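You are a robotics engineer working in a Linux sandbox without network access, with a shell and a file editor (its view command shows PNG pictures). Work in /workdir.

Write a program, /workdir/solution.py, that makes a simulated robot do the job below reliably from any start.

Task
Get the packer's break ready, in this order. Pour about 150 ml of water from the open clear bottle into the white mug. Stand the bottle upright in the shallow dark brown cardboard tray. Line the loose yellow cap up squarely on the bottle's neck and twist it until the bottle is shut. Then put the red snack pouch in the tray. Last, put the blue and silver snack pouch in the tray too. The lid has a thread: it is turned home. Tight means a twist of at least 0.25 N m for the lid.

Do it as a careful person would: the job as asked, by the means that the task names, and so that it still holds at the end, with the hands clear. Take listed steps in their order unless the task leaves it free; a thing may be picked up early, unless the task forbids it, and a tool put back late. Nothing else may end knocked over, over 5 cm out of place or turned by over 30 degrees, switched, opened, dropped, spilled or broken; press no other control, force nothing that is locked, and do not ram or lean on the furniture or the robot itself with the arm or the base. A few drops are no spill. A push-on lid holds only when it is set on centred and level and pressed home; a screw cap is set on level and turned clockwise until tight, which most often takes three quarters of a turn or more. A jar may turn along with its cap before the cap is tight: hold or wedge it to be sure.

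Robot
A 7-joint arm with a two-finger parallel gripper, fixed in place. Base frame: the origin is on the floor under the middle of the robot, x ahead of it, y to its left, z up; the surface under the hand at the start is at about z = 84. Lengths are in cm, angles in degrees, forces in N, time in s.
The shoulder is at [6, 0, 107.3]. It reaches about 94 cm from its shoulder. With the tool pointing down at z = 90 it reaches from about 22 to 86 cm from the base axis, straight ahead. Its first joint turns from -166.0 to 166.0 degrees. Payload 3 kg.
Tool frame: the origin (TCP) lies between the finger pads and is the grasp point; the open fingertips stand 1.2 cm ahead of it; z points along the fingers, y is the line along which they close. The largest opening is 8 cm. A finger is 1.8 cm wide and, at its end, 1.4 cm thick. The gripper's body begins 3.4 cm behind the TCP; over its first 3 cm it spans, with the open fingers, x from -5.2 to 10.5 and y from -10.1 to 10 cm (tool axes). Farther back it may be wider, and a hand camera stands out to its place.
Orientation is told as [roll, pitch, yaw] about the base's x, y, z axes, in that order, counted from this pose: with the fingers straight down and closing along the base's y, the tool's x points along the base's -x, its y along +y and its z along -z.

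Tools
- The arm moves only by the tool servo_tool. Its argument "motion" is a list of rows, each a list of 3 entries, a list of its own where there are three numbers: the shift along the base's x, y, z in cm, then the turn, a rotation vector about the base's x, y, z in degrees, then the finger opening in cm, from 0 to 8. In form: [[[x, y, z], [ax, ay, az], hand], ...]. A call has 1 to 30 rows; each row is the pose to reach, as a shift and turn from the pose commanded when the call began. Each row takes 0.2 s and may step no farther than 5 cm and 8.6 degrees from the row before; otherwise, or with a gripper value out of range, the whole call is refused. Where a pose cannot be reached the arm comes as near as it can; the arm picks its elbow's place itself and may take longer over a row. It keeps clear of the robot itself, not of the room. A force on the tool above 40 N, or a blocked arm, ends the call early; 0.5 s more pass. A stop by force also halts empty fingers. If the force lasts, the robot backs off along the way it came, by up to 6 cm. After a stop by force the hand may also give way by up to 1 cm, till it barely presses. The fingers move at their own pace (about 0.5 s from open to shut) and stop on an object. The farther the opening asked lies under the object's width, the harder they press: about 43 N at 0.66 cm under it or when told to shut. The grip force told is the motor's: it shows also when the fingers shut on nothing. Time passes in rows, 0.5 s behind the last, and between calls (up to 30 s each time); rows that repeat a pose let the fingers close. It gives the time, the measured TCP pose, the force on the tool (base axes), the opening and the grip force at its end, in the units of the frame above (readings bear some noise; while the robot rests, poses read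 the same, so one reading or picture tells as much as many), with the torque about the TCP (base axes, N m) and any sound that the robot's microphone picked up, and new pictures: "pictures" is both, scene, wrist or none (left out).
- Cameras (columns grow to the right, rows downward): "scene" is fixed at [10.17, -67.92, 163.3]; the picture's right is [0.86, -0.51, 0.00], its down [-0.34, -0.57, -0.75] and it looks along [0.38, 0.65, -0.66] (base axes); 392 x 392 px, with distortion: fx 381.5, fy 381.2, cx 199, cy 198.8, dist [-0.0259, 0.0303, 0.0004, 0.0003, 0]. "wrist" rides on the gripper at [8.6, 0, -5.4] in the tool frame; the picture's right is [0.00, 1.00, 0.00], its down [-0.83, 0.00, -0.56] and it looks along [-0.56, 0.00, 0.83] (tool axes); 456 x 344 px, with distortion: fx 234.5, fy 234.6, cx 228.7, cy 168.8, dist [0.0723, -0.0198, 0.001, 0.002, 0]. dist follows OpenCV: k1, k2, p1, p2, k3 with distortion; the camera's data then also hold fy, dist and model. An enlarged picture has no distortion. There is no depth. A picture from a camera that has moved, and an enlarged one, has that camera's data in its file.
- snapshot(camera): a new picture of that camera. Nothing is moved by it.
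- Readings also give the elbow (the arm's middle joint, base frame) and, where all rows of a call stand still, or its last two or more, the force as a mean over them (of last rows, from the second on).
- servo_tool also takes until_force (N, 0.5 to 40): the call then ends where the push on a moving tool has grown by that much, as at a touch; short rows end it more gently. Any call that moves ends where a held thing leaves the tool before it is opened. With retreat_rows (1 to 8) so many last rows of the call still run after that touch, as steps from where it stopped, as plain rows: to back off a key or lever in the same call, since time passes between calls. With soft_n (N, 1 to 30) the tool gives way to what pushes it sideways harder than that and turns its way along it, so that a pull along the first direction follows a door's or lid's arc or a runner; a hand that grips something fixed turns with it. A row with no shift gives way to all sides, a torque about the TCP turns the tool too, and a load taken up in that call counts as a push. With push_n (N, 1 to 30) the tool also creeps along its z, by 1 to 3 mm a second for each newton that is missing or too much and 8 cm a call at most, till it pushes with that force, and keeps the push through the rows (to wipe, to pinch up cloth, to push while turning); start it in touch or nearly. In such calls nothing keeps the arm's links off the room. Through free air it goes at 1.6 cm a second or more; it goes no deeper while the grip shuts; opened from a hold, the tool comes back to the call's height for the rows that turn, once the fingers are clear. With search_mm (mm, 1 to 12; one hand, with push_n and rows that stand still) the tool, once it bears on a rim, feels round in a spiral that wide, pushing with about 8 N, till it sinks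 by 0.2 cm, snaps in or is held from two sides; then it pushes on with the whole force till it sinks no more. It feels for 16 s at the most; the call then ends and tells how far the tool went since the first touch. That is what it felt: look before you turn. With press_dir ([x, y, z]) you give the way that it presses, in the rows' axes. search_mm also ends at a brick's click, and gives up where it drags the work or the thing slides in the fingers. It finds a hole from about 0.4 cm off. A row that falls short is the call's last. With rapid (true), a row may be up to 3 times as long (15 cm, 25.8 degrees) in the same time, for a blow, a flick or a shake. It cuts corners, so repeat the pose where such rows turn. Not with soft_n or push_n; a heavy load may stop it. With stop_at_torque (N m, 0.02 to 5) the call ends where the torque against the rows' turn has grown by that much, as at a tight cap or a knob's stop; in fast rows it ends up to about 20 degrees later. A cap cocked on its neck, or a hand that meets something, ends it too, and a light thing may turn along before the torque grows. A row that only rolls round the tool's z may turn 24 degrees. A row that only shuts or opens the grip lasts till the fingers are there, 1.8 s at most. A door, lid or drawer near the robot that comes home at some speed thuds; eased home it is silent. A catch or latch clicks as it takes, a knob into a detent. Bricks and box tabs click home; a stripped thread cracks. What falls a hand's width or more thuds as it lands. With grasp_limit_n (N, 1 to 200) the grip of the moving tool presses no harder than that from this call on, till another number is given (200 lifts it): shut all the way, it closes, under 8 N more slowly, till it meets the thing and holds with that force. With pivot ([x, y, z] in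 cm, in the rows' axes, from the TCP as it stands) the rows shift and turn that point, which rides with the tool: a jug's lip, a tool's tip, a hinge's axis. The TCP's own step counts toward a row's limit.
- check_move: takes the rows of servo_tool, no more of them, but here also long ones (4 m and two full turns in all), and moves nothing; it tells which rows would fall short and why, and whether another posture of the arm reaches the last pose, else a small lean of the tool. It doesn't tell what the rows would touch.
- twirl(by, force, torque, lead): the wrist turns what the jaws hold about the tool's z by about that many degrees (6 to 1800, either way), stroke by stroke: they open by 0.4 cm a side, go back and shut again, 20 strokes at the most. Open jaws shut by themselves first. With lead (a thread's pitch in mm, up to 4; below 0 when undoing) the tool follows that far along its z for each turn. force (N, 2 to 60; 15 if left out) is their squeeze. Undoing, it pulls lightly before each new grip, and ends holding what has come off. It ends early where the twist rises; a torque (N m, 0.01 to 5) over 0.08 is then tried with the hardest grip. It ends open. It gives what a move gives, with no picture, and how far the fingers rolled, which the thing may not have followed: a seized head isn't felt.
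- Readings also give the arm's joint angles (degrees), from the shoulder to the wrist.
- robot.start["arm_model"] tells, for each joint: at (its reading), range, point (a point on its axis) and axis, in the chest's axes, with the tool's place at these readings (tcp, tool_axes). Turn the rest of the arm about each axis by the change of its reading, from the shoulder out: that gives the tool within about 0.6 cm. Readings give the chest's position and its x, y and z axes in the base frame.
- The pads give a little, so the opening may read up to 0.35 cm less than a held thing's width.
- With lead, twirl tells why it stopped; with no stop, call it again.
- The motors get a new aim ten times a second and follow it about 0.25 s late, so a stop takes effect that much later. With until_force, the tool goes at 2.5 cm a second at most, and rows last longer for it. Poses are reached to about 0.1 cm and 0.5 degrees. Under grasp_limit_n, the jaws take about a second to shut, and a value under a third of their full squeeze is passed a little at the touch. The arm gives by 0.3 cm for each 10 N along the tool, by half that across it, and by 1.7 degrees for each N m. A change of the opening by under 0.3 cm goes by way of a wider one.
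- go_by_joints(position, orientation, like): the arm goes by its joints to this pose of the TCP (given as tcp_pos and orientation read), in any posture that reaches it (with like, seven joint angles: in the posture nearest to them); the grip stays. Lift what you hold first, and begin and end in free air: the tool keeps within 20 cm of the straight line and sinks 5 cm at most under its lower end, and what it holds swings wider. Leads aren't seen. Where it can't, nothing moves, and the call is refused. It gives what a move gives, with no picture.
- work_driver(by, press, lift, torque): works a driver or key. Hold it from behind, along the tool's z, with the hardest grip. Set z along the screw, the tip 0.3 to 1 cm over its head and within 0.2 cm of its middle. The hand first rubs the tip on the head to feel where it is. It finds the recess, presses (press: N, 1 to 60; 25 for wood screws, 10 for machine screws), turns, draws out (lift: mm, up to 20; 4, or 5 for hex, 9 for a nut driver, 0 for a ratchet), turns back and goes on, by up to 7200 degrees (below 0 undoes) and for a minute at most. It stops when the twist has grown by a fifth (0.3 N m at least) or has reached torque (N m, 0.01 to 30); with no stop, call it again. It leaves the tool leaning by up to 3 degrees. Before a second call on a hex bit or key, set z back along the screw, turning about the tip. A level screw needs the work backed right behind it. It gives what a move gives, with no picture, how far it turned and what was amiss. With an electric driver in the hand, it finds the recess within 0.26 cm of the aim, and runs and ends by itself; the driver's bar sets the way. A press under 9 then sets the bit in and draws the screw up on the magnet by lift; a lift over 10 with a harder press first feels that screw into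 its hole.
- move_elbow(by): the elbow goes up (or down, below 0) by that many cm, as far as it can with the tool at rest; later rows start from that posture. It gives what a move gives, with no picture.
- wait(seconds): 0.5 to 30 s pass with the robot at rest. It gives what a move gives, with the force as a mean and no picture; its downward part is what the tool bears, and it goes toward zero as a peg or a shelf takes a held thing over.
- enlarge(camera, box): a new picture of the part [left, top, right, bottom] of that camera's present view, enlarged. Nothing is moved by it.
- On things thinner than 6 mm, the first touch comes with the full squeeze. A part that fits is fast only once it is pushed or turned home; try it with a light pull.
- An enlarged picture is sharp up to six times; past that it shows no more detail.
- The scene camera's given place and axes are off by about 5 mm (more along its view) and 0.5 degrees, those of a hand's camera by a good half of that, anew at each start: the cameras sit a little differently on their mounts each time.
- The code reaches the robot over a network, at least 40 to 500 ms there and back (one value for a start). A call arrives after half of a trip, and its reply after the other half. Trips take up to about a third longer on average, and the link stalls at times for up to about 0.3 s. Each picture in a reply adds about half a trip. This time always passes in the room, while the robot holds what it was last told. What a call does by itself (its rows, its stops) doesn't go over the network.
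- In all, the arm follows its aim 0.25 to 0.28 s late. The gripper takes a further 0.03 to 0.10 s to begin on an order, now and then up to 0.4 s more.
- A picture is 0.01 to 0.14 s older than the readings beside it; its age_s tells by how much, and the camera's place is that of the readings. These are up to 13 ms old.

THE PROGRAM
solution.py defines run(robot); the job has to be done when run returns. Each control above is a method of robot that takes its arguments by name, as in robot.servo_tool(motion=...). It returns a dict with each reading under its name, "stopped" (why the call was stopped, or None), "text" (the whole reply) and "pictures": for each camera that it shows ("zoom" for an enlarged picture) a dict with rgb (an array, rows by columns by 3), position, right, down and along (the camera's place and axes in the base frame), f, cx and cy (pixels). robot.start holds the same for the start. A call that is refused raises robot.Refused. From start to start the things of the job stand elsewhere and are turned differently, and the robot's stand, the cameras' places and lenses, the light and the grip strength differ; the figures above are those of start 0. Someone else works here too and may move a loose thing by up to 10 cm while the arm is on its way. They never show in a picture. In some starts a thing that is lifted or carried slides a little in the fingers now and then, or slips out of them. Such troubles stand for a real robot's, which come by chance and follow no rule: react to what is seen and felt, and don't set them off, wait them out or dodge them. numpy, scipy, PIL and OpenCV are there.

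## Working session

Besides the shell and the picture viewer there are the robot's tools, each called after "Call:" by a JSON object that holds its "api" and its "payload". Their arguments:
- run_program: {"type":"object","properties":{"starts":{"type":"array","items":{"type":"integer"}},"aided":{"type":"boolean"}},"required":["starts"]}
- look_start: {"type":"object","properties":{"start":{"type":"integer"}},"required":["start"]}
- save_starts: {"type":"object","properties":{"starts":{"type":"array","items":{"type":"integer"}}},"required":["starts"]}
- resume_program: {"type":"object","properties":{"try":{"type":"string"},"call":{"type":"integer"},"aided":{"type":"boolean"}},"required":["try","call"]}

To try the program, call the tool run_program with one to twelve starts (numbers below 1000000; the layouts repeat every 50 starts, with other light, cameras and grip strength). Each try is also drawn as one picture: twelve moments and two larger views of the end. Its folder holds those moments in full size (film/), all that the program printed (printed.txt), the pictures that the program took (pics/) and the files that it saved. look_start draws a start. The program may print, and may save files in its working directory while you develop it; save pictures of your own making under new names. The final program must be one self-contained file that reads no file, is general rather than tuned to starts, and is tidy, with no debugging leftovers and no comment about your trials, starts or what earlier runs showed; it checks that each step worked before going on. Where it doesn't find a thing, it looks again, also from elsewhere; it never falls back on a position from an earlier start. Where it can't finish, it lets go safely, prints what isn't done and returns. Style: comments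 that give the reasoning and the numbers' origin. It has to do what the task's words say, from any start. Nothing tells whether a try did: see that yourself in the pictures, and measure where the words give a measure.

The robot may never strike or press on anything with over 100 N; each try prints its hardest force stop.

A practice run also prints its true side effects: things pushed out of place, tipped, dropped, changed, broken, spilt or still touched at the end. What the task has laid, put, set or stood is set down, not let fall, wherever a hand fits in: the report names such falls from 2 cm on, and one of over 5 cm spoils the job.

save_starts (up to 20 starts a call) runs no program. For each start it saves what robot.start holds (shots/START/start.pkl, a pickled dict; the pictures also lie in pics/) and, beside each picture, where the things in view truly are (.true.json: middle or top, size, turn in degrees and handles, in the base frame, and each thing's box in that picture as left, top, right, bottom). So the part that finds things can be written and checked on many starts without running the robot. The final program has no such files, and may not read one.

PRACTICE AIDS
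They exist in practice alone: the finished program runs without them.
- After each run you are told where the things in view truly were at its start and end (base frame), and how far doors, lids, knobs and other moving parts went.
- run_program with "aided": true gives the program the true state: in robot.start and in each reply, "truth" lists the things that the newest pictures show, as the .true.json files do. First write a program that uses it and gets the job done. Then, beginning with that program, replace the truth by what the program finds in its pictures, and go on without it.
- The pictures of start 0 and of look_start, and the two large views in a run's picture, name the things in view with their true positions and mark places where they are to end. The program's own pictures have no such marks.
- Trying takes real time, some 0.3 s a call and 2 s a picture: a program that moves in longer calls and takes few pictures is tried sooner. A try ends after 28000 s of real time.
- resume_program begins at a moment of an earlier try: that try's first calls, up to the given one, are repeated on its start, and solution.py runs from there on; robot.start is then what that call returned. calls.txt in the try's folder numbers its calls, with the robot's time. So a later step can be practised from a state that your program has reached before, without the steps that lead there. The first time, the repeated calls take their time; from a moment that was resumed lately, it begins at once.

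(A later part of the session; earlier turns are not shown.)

View /workdir/dev/levels.png

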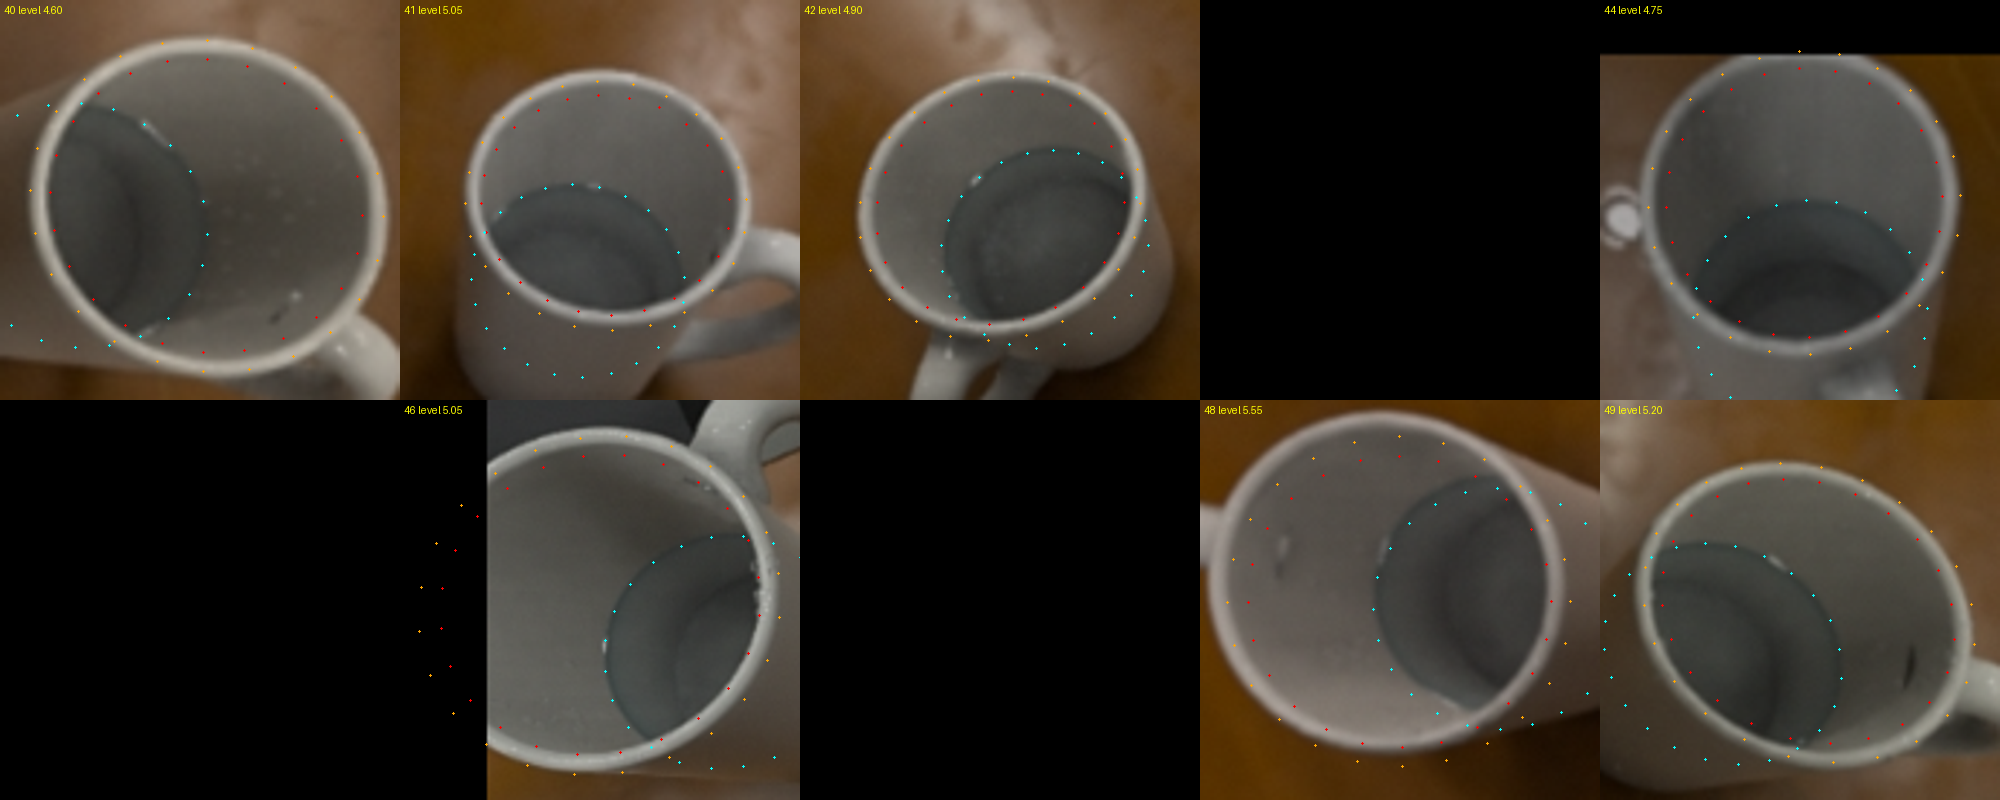

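Call:
{"api": "run_program", "payload": {"starts": [81403,27754,650312,9914,333218,71222,480127,15528,902633,56137,240788,777039]}}

```text
start 81403: the program ran to its end; ended at 715 s after 306 calls; force stops 0; side effects: none; picture: runs/045_start81403/film.png
truly, at the start (base frame, cm): water bottle middle [47.3, 7.5, 94.6], turned 40.0 degrees; mug middle [54.5, -6.2, 88.7], turned -16.0 degrees; card tray inside top [81.0, 11.4, 84.4], turned 39.0 degrees; snack pouch middle [62.4, 8.6, 91.1], turned 95.0 degrees; card tray middle [81.0, 11.4, 86.7], turned 39.0 degrees; snack pouch middle [34.6, -16.3, 89.5], turned -13.0 degrees; small carton front flap middle [57.7, -38.5, 99.5], turned to 104.0 degrees (shut 0.0, open 110.0); small carton left flap middle [64.5, -29.3, 99.0], turned to 108.0 degrees (shut 0.0, open 110.0)
truly, at the end (base frame, cm): water bottle middle [78.0, 5.0, 95.0], turned -161.0 degrees; mug middle [54.5, -6.2, 88.7], turned -16.0 degrees; card tray inside top [81.1, 11.3, 84.4], turned 39.0 degrees; snack pouch middle [82.9, 16.1, 91.4], turned 41.0 degrees; card tray middle [81.1, 11.3, 86.7], turned 39.0 degrees; snack pouch middle [74.6, 9.9, 89.9], turned -136.0 degrees; lid middle [78.0, 5.0, 105.4], turned 50.0 degrees; huge carton right flap middle [81.2, 46.6, 97.5], turned to 241.0 degrees (shut 0.0, open 150.0); wide carton right flap middle [82.6, 47.6, 104.0], turned to 226.2 degrees (shut 0.0, open 150.0); ochre carton right flap middle [81.2, 49.3, 110.3], turned to 217.2 degrees (shut 0.0, open 150.0)
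truly, parts that move: small carton front flap turns from 0 (shut) to 110 (open) degrees: 104 at the start, 104 to 104 on the way, 104 at the end; small carton left flap turns from 0 (shut) to 110 (open) degrees: 108 at the start, 108 to 108 on the way, 108 at the end; small carton back flap turns from 0 (shut) to 110 (open) degrees: 102 at the start, 102 to 102 on the way, 102 at the end; ochre carton right flap turns from 0 (shut) to 150 (open) degrees: 217.2 at the start, 217.2 to 217.2 on the way, 217.2 at the end; wide carton right flap turns from 0 (shut) to 150 (open) degrees: 226.2 at the start, 226.2 to 226.2 on the way, 226.2 at the end; huge carton right flap turns from 0 (shut) to 150 (open) degrees: 241 at the start, 241 to 241 on the way, 241 at the end; ctrl key slides from 0 (shut) to 3 (open) mm: -0 at the start, -0 to -0 on the way, -0 at the end; shift key slides from 0 (shut) to 3 (open) mm: -0 at the start, -0 to -0 on the way, -0 at the end
Poured 145 ml, by weight.
Turned the cap home with 0.33 N m.
The break is ready.

start 27754: the program ran to its end; ended at 621 s after 286 calls; force stops 0; side effects: none; picture: runs/045_start27754/film.png
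truly, at the start (base frame, cm): water bottle middle [25.6, 40.7, 94.6], turned -105.0 degrees; mug middle [44.2, 33.8, 88.7], turned 52.0 degrees; card tray inside top [56.8, 53.6, 84.4], turned 37.0 degrees; snack pouch middle [37.1, 65.9, 91.1], turned 104.0 degrees; card tray middle [56.8, 53.6, 86.7], turned 37.0 degrees; snack pouch middle [54.6, 29.7, 89.5], turned 15.0 degrees; lid middle [22.6, 50.9, 84.6], turned -45.0 degrees
truly, at the end (base frame, cm): water bottle middle [63.7, 55.3, 95.0], turned -67.0 degrees; mug middle [44.2, 33.8, 88.7], turned 52.0 degrees; card tray inside top [56.9, 53.6, 84.4], turned 37.0 degrees; snack pouch middle [56.3, 53.1, 91.4], turned 96.0 degrees; card tray middle [56.9, 53.6, 86.7], turned 37.0 degrees; snack pouch middle [50.5, 51.7, 89.9], turned 115.0 degrees; huge carton right flap middle [31.5, 97.5, 97.5], turned to 241.0 degrees (shut 0.0, open 150.0); small carton left flap middle [73.4, 32.0, 99.0], turned to 108.0 degrees (shut 0.0, open 110.0)
truly, parts that move: small carton front flap turns from 0 (shut) to 110 (open) degrees: 104 at the start, 104 to 104 on the way, 104 at the end; small carton left flap turns from 0 (shut) to 110 (open) degrees: 108 at the start, 108 to 108 on the way, 108 at the end; small carton back flap turns from 0 (shut) to 110 (open) degrees: 102 at the start, 102 to 102 on the way, 102 at the end; small carton right flap turns from 0 (shut) to 110 (open) degrees: 98 at the start, 98 to 98 on the way, 98 at the end; ctrl key slides from 0 (shut) to 3 (open) mm: -0 at the start, -0 to -0 on the way, -0 at the end; shift key slides from 0 (shut) to 3 (open) mm: -0 at the start, -0 to -0 on the way, -0 at the end; alt key slides from 0 (shut) to 3 (open) mm: -0 at the start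, -0 to -0 on the way, -0 at the end; caps key slides from 0 (shut) to 3 (open) mm: -0 at the start, -0 to -0 on the way, -0 at the end
Poured 161 ml, by weight.
Turned the cap home with 0.33 N m.
The break is ready.

start 650312: the program ran to its end; ended at 711 s after 295 calls; force stops 0; side effects: none; picture: runs/045_start650312/film.png
truly, at the start (base frame, cm): water bottle middle [31.9, 48.6, 94.6], turned 150.0 degrees; mug middle [57.8, 20.1, 88.7], turned 146.0 degrees; card tray inside top [66.6, 37.5, 84.4], turned 112.0 degrees; snack pouch middle [46.0, 59.4, 91.1], turned 96.0 degrees; card tray middle [66.6, 37.5, 86.7], turned 112.0 degrees; snack pouch middle [39.4, 23.7, 89.5], turned 104.0 degrees
truly, at the end (base frame, cm): water bottle middle [66.3, 30.4, 95.0], turned 33.0 degrees; mug middle [57.8, 20.1, 88.7], turned 146.0 degrees; card tray inside top [66.5, 37.4, 84.4], turned 111.0 degrees; snack pouch middle [66.5, 38.5, 91.4], turned 36.0 degrees; card tray middle [66.5, 37.4, 86.7], turned 111.0 degrees; snack pouch middle [61.7, 42.4, 89.9], turned 31.0 degrees; lid middle [66.3, 30.4, 105.4], turned 164.0 degrees; small carton left flap middle [73.4, 24.9, 99.0], turned to 108.0 degrees (shut 0.0, open 110.0); small carton back flap middle [84.6, 23.2, 99.5], turned to 102.0 degrees (shut 0.0, open 110.0); small carton front flap middle [75.1, 13.6, 99.5], turned to 104.0 degrees (shut 0.0, open 110.0); small carton middle [79.9, 18.4, 90.2], turned -45.0 degrees
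truly, parts that move: small carton front flap turns from 0 (shut) to 110 (open) degrees: 104 at the start, 104 to 104 on the way, 104 at the end; small carton left flap turns from 0 (shut) to 110 (open) degrees: 108 at the start, 108 to 108 on the way, 108 at the end; small carton back flap turns from 0 (shut) to 110 (open) degrees: 102 at the start, 102 to 102 on the way, 102 at the end; huge carton right flap turns from 0 (shut) to 150 (open) degrees: 241 at the start, 241 to 241 on the way, 241 at the end; wide carton right flap turns from 0 (shut) to 150 (open) degrees: 226.2 at the start, 226.2 to 226.2 on the way, 226.2 at the end; ochre carton right flap turns from 0 (shut) to 150 (open) degrees: 217.2 at the start, 217.2 to 217.2 on the way, 217.2 at the end; small carton right flap turns from 0 (shut) to 110 (open) degrees: 98 at the start, 98 to 98 on the way, 98 at the end; ctrl key slides from 0 (shut) to 3 (open) mm: -0 at the start, -0 to -0 on the way, -0 at the end
Poured 153 ml, by weight.
Turned the cap home with 0.33 N m.
The break is ready.

start 9914: the program ran to its end; ended at 1191 s after 531 calls; force stops 0; side effects: none; picture: runs/045_start9914/film.png
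truly, at the start (base frame, cm): water bottle middle [28.6, 29.3, 94.6], turned -68.0 degrees; mug middle [52.5, 9.8, 88.7], turned -141.0 degrees; card tray inside top [52.7, 68.7, 84.4], turned -37.0 degrees; snack pouch middle [35.1, 64.6, 91.1], turned 102.0 degrees; card tray middle [52.7, 68.7, 86.7], turned -37.0 degrees; snack pouch middle [66.1, -0.1, 89.5], turned -33.0 degrees; lid middle [19.1, 47.4, 84.6], turned -45.0 degrees
truly, at the end (base frame, cm): water bottle middle [56.2, 62.4, 95.0], turned 39.0 degrees; mug middle [52.5, 9.8, 88.7], turned -141.0 degrees; card tray inside top [52.7, 68.4, 84.4], turned -37.0 degrees; snack pouch middle [52.1, 69.4, 91.4], turned 80.0 degrees; card tray middle [52.7, 68.4, 86.7], turned -37.0 degrees; snack pouch middle [46.0, 69.9, 89.9], turned -64.0 degrees; lid middle [56.2, 62.4, 105.4], turned 125.0 degrees; huge carton right flap middle [28.0, 94.0, 97.5], turned to 241.0 degrees (shut 0.0, open 150.0); wide carton right flap middle [28.2, 95.6, 104.0], turned to 226.2 degrees (shut 0.0, open 150.0); ochre carton right flap middle [26.0, 95.8, 110.3], turned to 217.2 degrees (shut 0.0, open 150.0)
truly, parts that move: small carton front flap turns from 0 (shut) to 110 (open) degrees: 104 at the start, 104 to 104 on the way, 104 at the end; ochre carton right flap turns from 0 (shut) to 150 (open) degrees: 217.2 at the start, 217.2 to 217.2 on the way, 217.2 at the end; wide carton right flap turns from 0 (shut) to 150 (open) degrees: 226.2 at the start, 226.2 to 226.2 on the way, 226.2 at the end; huge carton right flap turns from 0 (shut) to 150 (open) degrees: 241 at the start, 241 to 241 on the way, 241 at the end; small carton left flap turns from 0 (shut) to 110 (open) degrees: 108 at the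 start, 108 to 108 on the way, 108 at the end; small carton right flap turns from 0 (shut) to 110 (open) degrees: 98 at the start, 98 to 98 on the way, 98 at the end; small carton back flap turns from 0 (shut) to 110 (open) degrees: 102 at the start, 102 to 102 on the way, 102 at the end; ctrl key slides from 0 (shut) to 3 (open) mm: -0 at the start, -0 to -0 on the way, -0 at the end
Poured 166 ml, by weight.
Trouble: the cap is not in the fingers
Trouble: the cap is not in the fingers
Turned the cap home with 0.33 N m.
Trouble: the blue is not in the fingers
Trouble: no clear way to the blue
The break is ready.

start 333218: the program ran to its end; ended at 897 s after 386 calls; force stops 0; side effects: none; picture: runs/045_start333218/film.png
truly, at the start (base frame, cm): water bottle middle [51.4, 39.5, 94.6], turned 17.0 degrees; mug middle [44.3, 27.4, 88.7], turned -10.0 degrees; card tray inside top [68.1, 47.5, 84.4], turned -102.0 degrees; snack pouch middle [39.7, 63.4, 91.1], turned 157.0 degrees; card tray middle [68.1, 47.5, 86.7], turned -102.0 degrees; snack pouch middle [70.6, 18.6, 89.5], turned -30.0 degrees
truly, at the end (base frame, cm): water bottle middle [69.8, 40.7, 95.0], turned -1.0 degrees; mug middle [44.3, 27.4, 88.7], turned -10.0 degrees; card tray inside top [68.2, 47.5, 84.4], turned -102.0 degrees; snack pouch middle [66.5, 51.8, 91.4], turned 83.0 degrees; card tray middle [68.2, 47.5, 86.7], turned -102.0 degrees; snack pouch middle [63.6, 41.5, 89.9], turned -100.0 degrees; lid middle [69.8, 40.7, 105.4], turned 107.0 degrees; small carton left flap middle [76.9, 28.5, 99.0], turned to 108.0 degrees (shut 0.0, open 110.0); small carton back flap middle [88.2, 26.7, 99.5], turned to 102.0 degrees (shut 0.0, open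 110.0); small carton front flap middle [78.6, 17.1, 99.5], turned to 104.0 degrees (shut 0.0, open 110.0)
truly, parts that move: small carton left flap turns from 0 (shut) to 110 (open) degrees: 108 at the start, 108 to 108 on the way, 108 at the end; small carton front flap turns from 0 (shut) to 110 (open) degrees: 104 at the start, 104 to 104 on the way, 104 at the end; small carton back flap turns from 0 (shut) to 110 (open) degrees: 102 at the start, 102 to 102 on the way, 102 at the end; huge carton right flap turns from 0 (shut) to 150 (open) degrees: 241 at the start, 241 to 241 on the way, 241 at the end; ochre carton right flap turns from 0 (shut) to 150 (open) degrees: 217.2 at the start, 217.2 to 217.2 on the way, 217.2 at the end; wide carton right flap turns from 0 (shut) to 150 (open) degrees: 226.2 at the start, 226.2 to 226.2 on the way, 226.2 at the end; large carton right flap turns from 0 (shut) to 150 (open) degrees: 214.3 at the start, 214.3 to 214.3 on the way, 214.3 at the end; tall carton right flap turns from 0 (shut) to 150 (open) degrees: 213.3 at the start, 213.3 to 213.3 on the way, 213.3 at the end
Poured 152 ml, by weight.
Turned the cap home with 0.33 N m.
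Trouble: the blue is not in the fingers
Trouble: the blue is not in the fingers
The break is ready.

start 71222: the program ran to its end; ended at 693 s after 285 calls; force stops 0; side effects: none; picture: runs/045_start71222/film.png
truly, at the start (base frame, cm): water bottle middle [52.1, 2.1, 94.6], turned 66.0 degrees; mug middle [39.6, -6.5, 88.7], turned 94.0 degrees; card tray inside top [78.7, -1.4, 84.4], turned -113.0 degrees; snack pouch middle [57.9, 15.7, 91.1], turned -112.0 degrees; card tray middle [78.7, -1.4, 86.7], turned -113.0 degrees; snack pouch middle [49.6, -40.5, 89.5], turned -153.0 degrees; lid middle [42.0, 15.0, 84.6], turned -90.0 degrees; small carton left flap middle [64.5, -34.3, 99.0], turned to 108.0 degrees (shut 0.0, open 110.0)
truly, at the end (base frame, cm): water bottle middle [73.1, -6.2, 95.0], turned -40.0 degrees; mug middle [39.6, -6.5, 88.7], turned 94.0 degrees; card tray inside top [78.3, -1.5, 84.4], turned -113.0 degrees; snack pouch middle [78.6, -0.3, 91.4], turned -4.0 degrees; card tray middle [78.3, -1.5, 86.7], turned -113.0 degrees; snack pouch middle [78.1, 5.3, 89.9], turned -154.0 degrees; lid middle [73.1, -6.2, 105.4], turned 39.0 degrees; huge carton right flap middle [81.2, 41.7, 97.5], turned to 241.0 degrees (shut 0.0, open 150.0); wide carton right flap middle [82.5, 42.7, 104.0], turned to 226.2 degrees (shut 0.0, open 150.0); ochre carton right flap middle [81.1, 44.4, 110.3], turned to 217.2 degrees (shut 0.0, open 150.0); large carton right flap middle [81.6, 46.6, 113.9], turned to 214.3 degrees (shut 0.0, open 150.0); tall carton right flap middle [81.5, 49.0, 117.8], turned to 213.3 degrees (shut 0.0, open 150.0)
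truly, parts that move: small carton left flap turns from 0 (shut) to 110 (open) degrees: 108 at the start, 108 to 108 on the way, 108 at the end; small carton front flap turns from 0 (shut) to 110 (open) degrees: 104 at the start, 104 to 104 on the way, 104 at the end; tall carton front flap turns from 0 (shut) to 150 (open) degrees: 211.3 at the start, 211.3 to 211.3 on the way, 211.3 at the end; tall carton right flap turns from 0 (shut) to 150 (open) degrees: 213.3 at the start, 213.3 to 213.3 on the way, 213.3 at the end; large carton front flap turns from 0 (shut) to 150 (open) degrees: 213.3 at the start, 213.3 to 213.3 on the way, 213.3 at the end; ochre carton front flap turns from 0 (shut) to 150 (open) degrees: 218.2 at the start, 218.2 to 218.2 on the way, 218.2 at the end; small carton back flap turns from 0 (shut) to 110 (open) degrees: 102 at the start, 102 to 102 on the way, 102 at the end; small carton right flap turns from 0 (shut) to 110 (open) degrees: 98 at the start, 98 to 98 on the way, 98 at the end
Poured 146 ml, by weight.
Turned the cap home with 0.33 N m.
The break is ready.

start 480127: the program ran to its end; ended at 726 s after 314 calls; force stops 0; side effects: none; picture: runs/045_start480127/film.png
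truly, at the start (base frame, cm): water bottle middle [34.9, 25.6, 94.6], turned -47.0 degrees; mug middle [44.3, 14.9, 88.7], turned -177.0 degrees; card tray inside top [78.8, 40.9, 84.4], turned 6.0 degrees; snack pouch middle [46.6, 64.6, 91.1], turned -54.0 degrees; card tray middle [78.8, 40.9, 86.7], turned 6.0 degrees; snack pouch middle [67.1, -3.1, 89.5], turned 17.0 degrees; lid middle [26.2, 40.3, 84.6], turned -45.0 degrees
truly, at the end (base frame, cm): water bottle middle [84.7, 38.7, 95.0], turned 8.0 degrees; mug middle [44.3, 14.9, 88.7], turned -177.0 degrees; snack pouch middle [77.9, 39.9, 91.4], turned -108.0 degrees; card tray middle [78.6, 40.6, 86.7], turned 6.0 degrees; snack pouch middle [72.3, 42.3, 89.9], turned 69.0 degrees; lid middle [84.7, 38.7, 105.4], turned -159.0 degrees; small carton left flap middle [76.9, 21.4, 99.0], turned to 108.0 degrees (shut 0.0, open 110.0); small carton back flap middle [88.2, 19.6, 99.5], turned to 102.0 degrees (shut 0.0, open 110.0); ctrl key middle [100.4, 43.5, 85.7], slid to -0.0 (shut 0.0, open 0.3); shift key middle [102.3, 44.4, 85.7], slid to -0.0 (shut 0.0, open 0.3); small carton front flap middle [78.6, 10.0, 99.5], turned to 104.0 degrees (shut 0.0, open 110.0); alt key middle [102.4, 41.5, 85.7], slid to -0.0 (shut 0.0, open 0.3); caps key middle [103.3, 46.1, 85.7], slid to -0.0 (shut 0.0, open 0.3); small carton middle [83.4, 14.8, 90.2], turned -45.0 degrees; tab key middle [104.5, 47.6, 85.7], slid to -0.0 (shut 0.0, open 0.3); z key middle [104.5, 42.2, 85.7], slid to -0.0 (shut 0.0, open 0.3)
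truly, parts that move: small carton front flap turns from 0 (shut) to 110 (open) degrees: 104 at the start, 104 to 104 on the way, 104 at the end; small carton left flap turns from 0 (shut) to 110 (open) degrees: 108 at the start, 108 to 108 on the way, 108 at the end; small carton back flap turns from 0 (shut) to 110 (open) degrees: 102 at the start, 102 to 102 on the way, 102 at the end; small carton right flap turns from 0 (shut) to 110 (open) degrees: 98 at the start, 98 to 98 on the way, 98 at the end; ctrl key slides from 0 (shut) to 3 (open) mm: -0 at the start, -0 to -0 on the way, -0 at the end; alt key slides from 0 (shut) to 3 (open) mm: -0 at the start, -0 to -0 on the way, -0 at the end; shift key slides from 0 (shut) to 3 (open) mm: -0 at the start, -0 to -0 on the way, -0 at the end; caps key slides from 0 (shut) to 3 (open) mm: -0 at the start, -0 to -0 on the way, -0 at the end
Poured 155 ml, by weight.
Turned the cap home with 0.33 N m.
The break is ready.

start 15528: the program ran to its end; ended at 761 s after 350 calls; force stops 0; side effects: none; picture: runs/045_start15528/film.png
truly, at the start (base frame, cm): water bottle middle [26.4, 25.5, 94.6], turned 49.0 degrees; mug middle [32.4, 39.2, 88.7], turned 28.0 degrees; card tray inside top [59.3, 62.8, 84.4], turned 143.0 degrees; snack pouch middle [25.0, 55.6, 91.1], turned -67.0 degrees; card tray middle [59.3, 62.8, 86.7], turned 143.0 degrees; snack pouch middle [51.8, 15.7, 89.5], turned 82.0 degrees; lid middle [15.6, 43.8, 84.6], turned -45.0 degrees
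truly, at the end (base frame, cm): water bottle middle [62.7, 56.8, 95.0], turned 91.0 degrees; mug middle [32.4, 39.2, 88.7], turned 28.0 degrees; card tray inside top [59.2, 62.8, 84.4], turned 143.0 degrees; snack pouch middle [58.3, 63.4, 91.4], turned 86.0 degrees; card tray middle [59.2, 62.8, 86.7], turned 143.0 degrees; snack pouch middle [52.2, 64.7, 89.9], turned 72.0 degrees; lid middle [62.7, 56.8, 105.4], turned 53.0 degrees; huge carton right flap middle [24.4, 90.4, 97.5], turned to 241.0 degrees (shut 0.0, open 150.0); ochre carton right flap middle [22.5, 92.3, 110.3], turned to 217.2 degrees (shut 0.0, open 150.0); large carton right flap middle [21.2, 94.2, 113.9], turned to 214.3 degrees (shut 0.0, open 150.0); tall carton right flap middle [19.5, 95.8, 117.8], turned to 213.3 degrees (shut 0.0, open 150.0)
truly, parts that move: small carton front flap turns from 0 (shut) to 110 (open) degrees: 104 at the start, 104 to 104 on the way, 104 at the end; small carton left flap turns from 0 (shut) to 110 (open) degrees: 108 at the start, 108 to 108 on the way, 108 at the end; small carton back flap turns from 0 (shut) to 110 (open) degrees: 102 at the start, 102 to 102 on the way, 102 at the end; small carton right flap turns from 0 (shut) to 110 (open) degrees: 98 at the start, 98 to 98 on the way, 98 at the end; huge carton right flap turns from 0 (shut) to 150 (open) degrees: 241 at the start, 241 to 241 on the way, 241 at the end; ochre carton right flap turns from 0 (shut) to 150 (open) degrees: 217.2 at the start, 217.2 to 217.2 on the way, 217.2 at the end; large carton right flap turns from 0 (shut) to 150 (open) degrees: 214.3 at the start, 214.3 to 214.3 on the way, 214.3 at the end; tall carton right flap turns from 0 (shut) to 150 (open) degrees: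 213.3 at the start, 213.3 to 213.3 on the way, 213.3 at the end
Trouble: the controller broke the call off; the robot may have moved
Poured 148 ml, by weight.
Turned the cap home with 0.33 N m.
The break is ready.

start 902633: the program ran to its end; ended at 771 s after 384 calls; force stops 0; side effects: none; picture: runs/045_start902633/film.png
truly, at the start (base frame, cm): water bottle middle [44.0, 27.2, 94.6], turned -85.0 degrees; mug middle [70.5, 14.0, 88.7], turned -47.0 degrees; card tray inside top [70.4, 53.8, 84.4], turned 154.0 degrees; snack pouch middle [60.2, 68.1, 91.1], turned 113.0 degrees; card tray middle [70.4, 53.8, 86.7], turned 154.0 degrees; snack pouch middle [54.2, 14.9, 89.5], turned 104.0 degrees; small carton front flap middle [82.2, 13.6, 99.5], turned to 104.0 degrees (shut 0.0, open 110.0); small carton left flap middle [80.5, 24.9, 99.0], turned to 108.0 degrees (shut 0.0, open 110.0)
truly, at the end (base frame, cm): water bottle middle [74.8, 48.3, 95.0], turned -44.0 degrees; mug middle [70.5, 14.0, 88.7], turned -47.0 degrees; snack pouch middle [69.2, 54.3, 91.4], turned 76.0 degrees; card tray middle [70.3, 53.8, 86.7], turned 154.0 degrees; snack pouch middle [63.8, 54.7, 89.9], turned 61.0 degrees; lid middle [74.8, 48.3, 105.4], turned 129.0 degrees; huge carton right flap middle [38.6, 90.4, 97.5], turned to 241.0 degrees (shut 0.0, open 150.0); wide carton right flap middle [38.8, 92.1, 104.0], turned to 226.2 degrees (shut 0.0, open 150.0); ochre carton right flap middle [36.6, 92.3, 110.3], turned to 217.2 degrees (shut 0.0, open 150.0); large carton right flap middle [35.3, 94.2, 113.9], turned to 214.3 degrees (shut 0.0, open 150.0); small carton left flap middle [80.5, 24.9, 99.0], turned to 108.0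 degrees (shut 0.0, open 110.0)
truly, parts that move: small carton front flap turns from 0 (shut) to 110 (open) degrees: 104 at the start, 104 to 104 on the way, 104 at the end; small carton left flap turns from 0 (shut) to 110 (open) degrees: 108 at the start, 108 to 108 on the way, 108 at the end; small carton back flap turns from 0 (shut) to 110 (open) degrees: 102 at the start, 102 to 102 on the way, 102 at the end; small carton right flap turns from 0 (shut) to 110 (open) degrees: 98 at the start, 98 to 98 on the way, 98 at the end; ochre carton right flap turns from 0 (shut) to 150 (open) degrees: 217.2 at the start, 217.2 to 217.2 on the way, 217.2 at the end; wide carton right flap turns from 0 (shut) to 150 (open) degrees: 226.2 at the start, 226.2 to 226.2 on the way, 226.2 at the end; large carton right flap turns from 0 (shut) to 150 (open) degrees: 214.3 at the start, 214.3 to 214.3 on the way, 214.3 at the end; huge carton right flap turns from 0 (shut) to 150 (open) degrees: 241 at the start, 241 to 241 on the way, 241 at the end
Trouble: the controller broke the call off; the robot may have moved
Poured 148 ml, by weight.
Turned the cap home with 0.33 N m.
The break is ready.

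start 56137: the program ran to its end; ended at 763 s after 310 calls; force stops 0; side effects: none; picture: runs/045_start56137/film.png
truly, at the start (base frame, cm): water bottle middle [34.3, 49.7, 94.6], turned 155.0 degrees; mug middle [51.1, 11.8, 88.7], turned -56.0 degrees; card tray inside top [77.8, 40.3, 84.4], turned -4.0 degrees; snack pouch middle [49.3, 59.7, 91.1], turned 72.0 degrees; card tray middle [77.8, 40.3, 86.7], turned -4.0 degrees; snack pouch middle [39.6, 25.1, 89.5], turned 17.0 degrees; lid middle [26.1, 40.3, 84.6], turned -45.0 degrees
truly, at the end (base frame, cm): water bottle middle [84.4, 36.6, 95.0], turned 99.0 degrees; mug middle [51.1, 11.8, 88.7], turned -56.0 degrees; card tray inside top [78.2, 40.1, 84.4], turned -5.0 degrees; snack pouch middle [77.2, 40.6, 91.4], turned 99.0 degrees; card tray middle [78.2, 40.1, 86.7], turned -5.0 degrees; snack pouch middle [71.3, 37.9, 89.9], turned 89.0 degrees; lid middle [84.4, 36.6, 105.4], turned -163.0 degrees; small carton left flap middle [76.9, 21.4, 99.0], turned to 108.0 degrees (shut 0.0, open 110.0); small carton back flap middle [88.2, 19.6, 99.5], turned to 102.0 degrees (shut 0.0, open 110.0); ctrl key middle [100.4, 43.6, 85.7], slid to -0.0 (shut 0.0, open 0.3); small carton front flap middle [78.6, 10.1, 99.5], turned to 104.0 degrees (shut 0.0, open 110.0); shift key middle [102.3, 44.4, 85.7], slid to -0.0 (shut 0.0, open 0.3); small carton middle [83.4, 14.9, 90.2], turned -45.0 degrees; alt key middle [102.4, 41.6, 85.7], slid to -0.0 (shut 0.0, open 0.3); caps key middle [103.3, 46.1, 85.7], slid to -0.0 (shut 0.0, open 0.3); tab key middle [104.4, 47.6, 85.7], slid to -0.0 (shut 0.0, open 0.3)
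truly, parts that move: small carton left flap turns from 0 (shut) to 110 (open) degrees: 108 at the start, 108 to 108 on the way, 108 at the end; small carton front flap turns from 0 (shut) to 110 (open) degrees: 104 at the start, 104 to 104 on the way, 104 at the end; small carton back flap turns from 0 (shut) to 110 (open) degrees: 102 at the start, 102 to 102 on the way, 102 at the end; small carton right flap turns from 0 (shut) to 110 (open) degrees: 98 at the start, 98 to 98 on the way, 98 at the end; ochre carton right flap turns from 0 (shut) to 150 (open) degrees: 217.2 at the start, 217.2 to 217.2 on the way, 217.2 at the end; large carton right flap turns from 0 (shut) to 150 (open) degrees: 214.3 at the start, 214.3 to 214.3 on the way, 214.3 at the end; wide carton right flap turns from 0 (shut) to 150 (open) degrees: 226.2 at the start, 226.2 to 226.2 on the way, 226.2 at the end; huge carton right flap turns from 0 (shut) to 150 (open) degrees: 241 at the start, 241 to 241 on the way, 241 at the end
Poured 155 ml, by weight.
Turned the cap home with 0.33 N m.
The break is ready.

start 240788: the program ran to its end; ended at 886 s after 360 calls; force stops 0; side effects: none; picture: runs/045_start240788/film.png
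truly, at the start (base frame, cm): water bottle middle [31.3, 49.9, 94.6], turned -87.0 degrees; mug middle [31.7, 25.3, 88.7], turned -124.0 degrees; card tray inside top [75.3, 45.6, 84.4], turned -164.0 degrees; snack pouch middle [40.8, 65.7, 91.1], turned 70.0 degrees; card tray middle [75.3, 45.6, 86.7], turned -164.0 degrees; snack pouch middle [52.6, 6.5, 89.5], turned 36.0 degrees; lid middle [22.6, 43.8, 84.6], turned -45.0 degrees; small carton left flap middle [73.4, 24.9, 99.0], turned to 108.0 degrees (shut 0.0, open 110.0)
truly, at the end (base frame, cm): water bottle middle [79.8, 49.1, 95.0], turned 86.0 degrees; mug middle [31.7, 25.3, 88.7], turned -124.0 degrees; snack pouch middle [74.5, 42.5, 91.4], turned -79.0 degrees; card tray middle [74.8, 45.3, 86.7], turned -165.0 degrees; snack pouch middle [68.1, 45.9, 89.9], turned 96.0 degrees; lid middle [79.8, 49.1, 105.4], turned 145.0 degrees; small carton left flap middle [73.4, 24.9, 99.0], turned to 108.0 degrees (shut 0.0, open 110.0); small carton back flap middle [84.6, 23.1, 99.5], turned to 102.0 degrees (shut 0.0, open 110.0); small carton front flap middle [75.1, 13.6, 99.5], turned to 104.0 degrees (shut 0.0, open 110.0); small carton middle [79.9, 18.4, 90.2], turned -45.0 degrees; ctrl key middle [96.9, 47.1, 85.7], slid to -0.0 (shut 0.0, open 0.3); shift key middle [98.7, 47.9, 85.7], slid to -0.0 (shut 0.0, open 0.3); alt key middle [98.9, 45.1, 85.7], slid to -0.0 (shut 0.0, open 0.3); caps key middle [99.7, 49.6, 85.7], slid to -0.0 (shut 0.0, open 0.3)
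truly, parts that move: small carton left flap turns from 0 (shut) to 110 (open) degrees: 108 at the start, 108 to 108 on the way, 108 at the end; small carton front flap turns from 0 (shut) to 110 (open) degrees: 104 at the start, 104 to 104 on the way, 104 at the end; huge carton right flap turns from 0 (shut) to 150 (open) degrees: 241 at the start, 241 to 241 on the way, 241 at the end; wide carton right flap turns from 0 (shut) to 150 (open) degrees: 226.2 at the start, 226.2 to 226.2 on the way, 226.2 at the end; ochre carton right flap turns from 0 (shut) to 150 (open) degrees: 217.2 at the start, 217.2 to 217.2 on the way, 217.2 at the end; small carton back flap turns from 0 (shut) to 110 (open) degrees: 102 at the start, 102 to 102 on the way, 102 at the end; small carton right flap turns from 0 (shut) to 110 (open) degrees: 98 at the start, 98 to 98 on the way, 98 at the end; ctrl key slides from 0 (shut) to 3 (open) mm: -0 at the start, -0 to -0 on the way, -0 at the end
Poured 152 ml, by weight.
Turned the cap home with 0.33 N m.
Trouble: the red is not in the fingers
The break is ready.

start 777039: the program ran to its end; ended at 864 s after 406 calls; force stops 0; side effects: none; picture: runs/045_start777039/film.png
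truly, at the start (base frame, cm): water bottle middle [39.5, 33.9, 94.6], turned 29.0 degrees; mug middle [60.5, 22.9, 88.7], turned 32.0 degrees; card tray inside top [70.3, 42.1, 84.4], turned -94.0 degrees; snack pouch middle [55.1, 72.4, 91.1], turned -155.0 degrees; card tray middle [70.3, 42.1, 86.7], turned -94.0 degrees; snack pouch middle [50.3, 15.4, 89.5], turned 60.0 degrees; small carton left flap middle [80.5, 24.9, 99.0], turned to 108.0 degrees (shut 0.0, open 110.0); lid middle [29.7, 43.8, 84.6], turned -45.0 degrees; small carton front flap middle [82.2, 13.6, 99.5], turned to 104.0 degrees (shut 0.0, open 110.0)
truly, at the end (base frame, cm): water bottle middle [67.7, 48.9, 95.0], turned 6.0 degrees; mug middle [60.5, 22.9, 88.7], turned 32.0 degrees; card tray inside top [70.2, 42.3, 84.4], turned -95.0 degrees; snack pouch middle [70.0, 41.2, 91.4], turned -163.0 degrees; card tray middle [70.2, 42.3, 86.7], turned -95.0 degrees; snack pouch middle [72.1, 35.5, 89.9], turned -170.0 degrees; small carton left flap middle [80.5, 24.9, 99.0], turned to 108.0 degrees (shut 0.0, open 110.0); lid middle [67.7, 48.9, 105.4], turned -151.0 degrees; small carton front flap middle [82.2, 13.6, 99.5], turned to 104.0 degrees (shut 0.0, open 110.0); small carton back flap middle [91.7, 23.1, 99.5], turned to 102.0 degrees (shut 0.0, open 110.0); small carton middle [87.0, 18.4, 90.2], turned -45.0 degrees; small carton right flap middle [93.1, 12.2, 99.1], turned to 98.0 degrees (shut 0.0, open 110.0)
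truly, parts that move: small carton left flap turns from 0 (shut) to 110 (open) degrees: 108 at the start, 108 to 108 on the way, 108 at the end; small carton front flap turns from 0 (shut) to 110 (open) degrees: 104 at the start, 104 to 104 on the way, 104 at the end; ochre carton right flap turns from 0 (shut) to 150 (open) degrees: 217.2 at the start, 217.2 to 217.2 on the way, 217.2 at the end; large carton right flap turns from 0 (shut) to 150 (open) degrees: 214.3 at the start, 214.3 to 214.3 on the way, 214.3 at the end; tall carton right flap turns from 0 (shut) to 150 (open) degrees: 213.3 at the start, 213.3 to 213.3 on the way, 213.3 at the end; wide carton right flap turns from 0 (shut) to 150 (open) degrees: 226.2 at the start, 226.2 to 226.2 on the way, 226.2 at the end; huge carton right flap turns from 0 (shut) to 150 (open) degrees: 241 at the start, 241 to 241 on the way, 241 at the end; small carton back flap turns from 0 (shut) to 110 (open) degrees: 102 at the start, 102 to 102 on the way, 102 at the end
Trouble: the controller broke the call off; the robot may have moved
Trouble: the bottle has slid in the fingers
Poured 144 ml, by weight.
Turned the cap home with 0.33 N m.
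The break is ready.
```

```bash
cd /workdir; grep -l "broke the call" runs/*/printed.txt; for s in 15528 902633 777039; do echo == $s; grep -n -i "broke\|refus" runs/045_start$s/calls.txt | cut -c1-300; done; head -5 runs/045_start15528/calls.txt | cut -c1-300; cat src/p4_arm.py
```

```text
runs/045_start15528/printed.txt
runs/045_start777039/printed.txt
runs/045_start902633/printed.txt
== 15528
== 902633
== 777039
1 1.2 s servo_tool
2 7.5 s go_by_joints
3 8.4 s servo_tool
4 8.5 s snapshot
5 9.9 s go_by_joints
# ------------------------------------------------------------------ the controls

class Arm:
    """The robot's controls in terms of poses.

    Rows are counted from the measured pose while the robot adds them to the commanded one.
    So each move takes up the error of the last, and a press lasts until it is taken back.
    """

    def __init__(self, robot):
        self.robot = robot
        self.opening = 8.0
        self.note(robot.start)

    def note(self, reply):
        """Keep a reply's readings. True unless the call was stopped."""
        self.tcp, self.joints = np.array(reply['tcp_pos']), np.array(reply['joint angles'])
        self.axes = Rotation.from_euler('xyz', reply['orientation'], degrees=True).as_matrix() @ FINGERS_DOWN
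        self.force = np.array(reply.get('mean force', reply['contact_force']))
        self.twist = reply['torque'][2]
        self.width, self.squeeze, self.stopped = reply['gripper_width'], reply['grasp_force'], reply['stopped']
        return not self.stopped

    def move(self, way, step=4.0, swing=7.0, rest=0, **options):
        """Go through a way by at most `step` cm and `swing` degrees a row. False if stopped."""
        poses, tcp, axes = [], self.tcp, self.axes
        for next_tcp, next_axes in way:
            shift, turning = next_tcp - tcp, turn_between(axes, next_axes)
            count = int(max(length(shift) / step, length(turning) / swing)) + 1
            poses += [(tcp + share * shift, turn_by(share * turning) @ axes)
                      for share in np.arange(1, count + 1) / count]
            tcp, axes = next_tcp, next_axes
        poses += poses[-1:] * rest
        for first in range(0, len(poses), 30):
            rows = [[(tcp - self.tcp).tolist(), turn_between(self.axes, axes).tolist(), self.opening]
                    for tcp, axes in poses[first:first + 30]]
            if not self.note(self.robot.servo_tool(motion=rows, **options)):
                return False
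        return True

    def shift(self, by, **options):
        return self.move([(self.tcp + by, self.axes)], **options)

    def grip(self, opening):
        self.opening = opening
        return self.shift(0)

    def take_posture(self, joints, halvings=2):
        """Go by the joints. A hop that is refused as a whole may still be made in parts."""
        _, _, tcp, frames = arm_frames(joints)
        with warnings.catch_warnings():     # a level hand has many equal sets of angles; any will do
            warnings.simplefilter('ignore')
            angles = Rotation.from_matrix(frames[6] @ FINGERS_DOWN).as_euler('xyz', degrees=True)
        try:
            return self.note(self.robot.go_by_joints(position=tcp.tolist(), orientation=angles.tolist(),
                                                     like=joints.tolist()))
        except self.robot.Refused:
            if not halvings:
                raise
        return all(self.take_posture(part, halvings - 1) for part in ((self.joints + joints) / 2, joints))

    def weigh(self, seconds):
        self.note(self.robot.wait(seconds=seconds))
        return -self.force[2]

    def mean_twist(self):
        return np.mean([self.robot.wait(seconds=0.5)['torque'][2] for _ in range(4)])
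```

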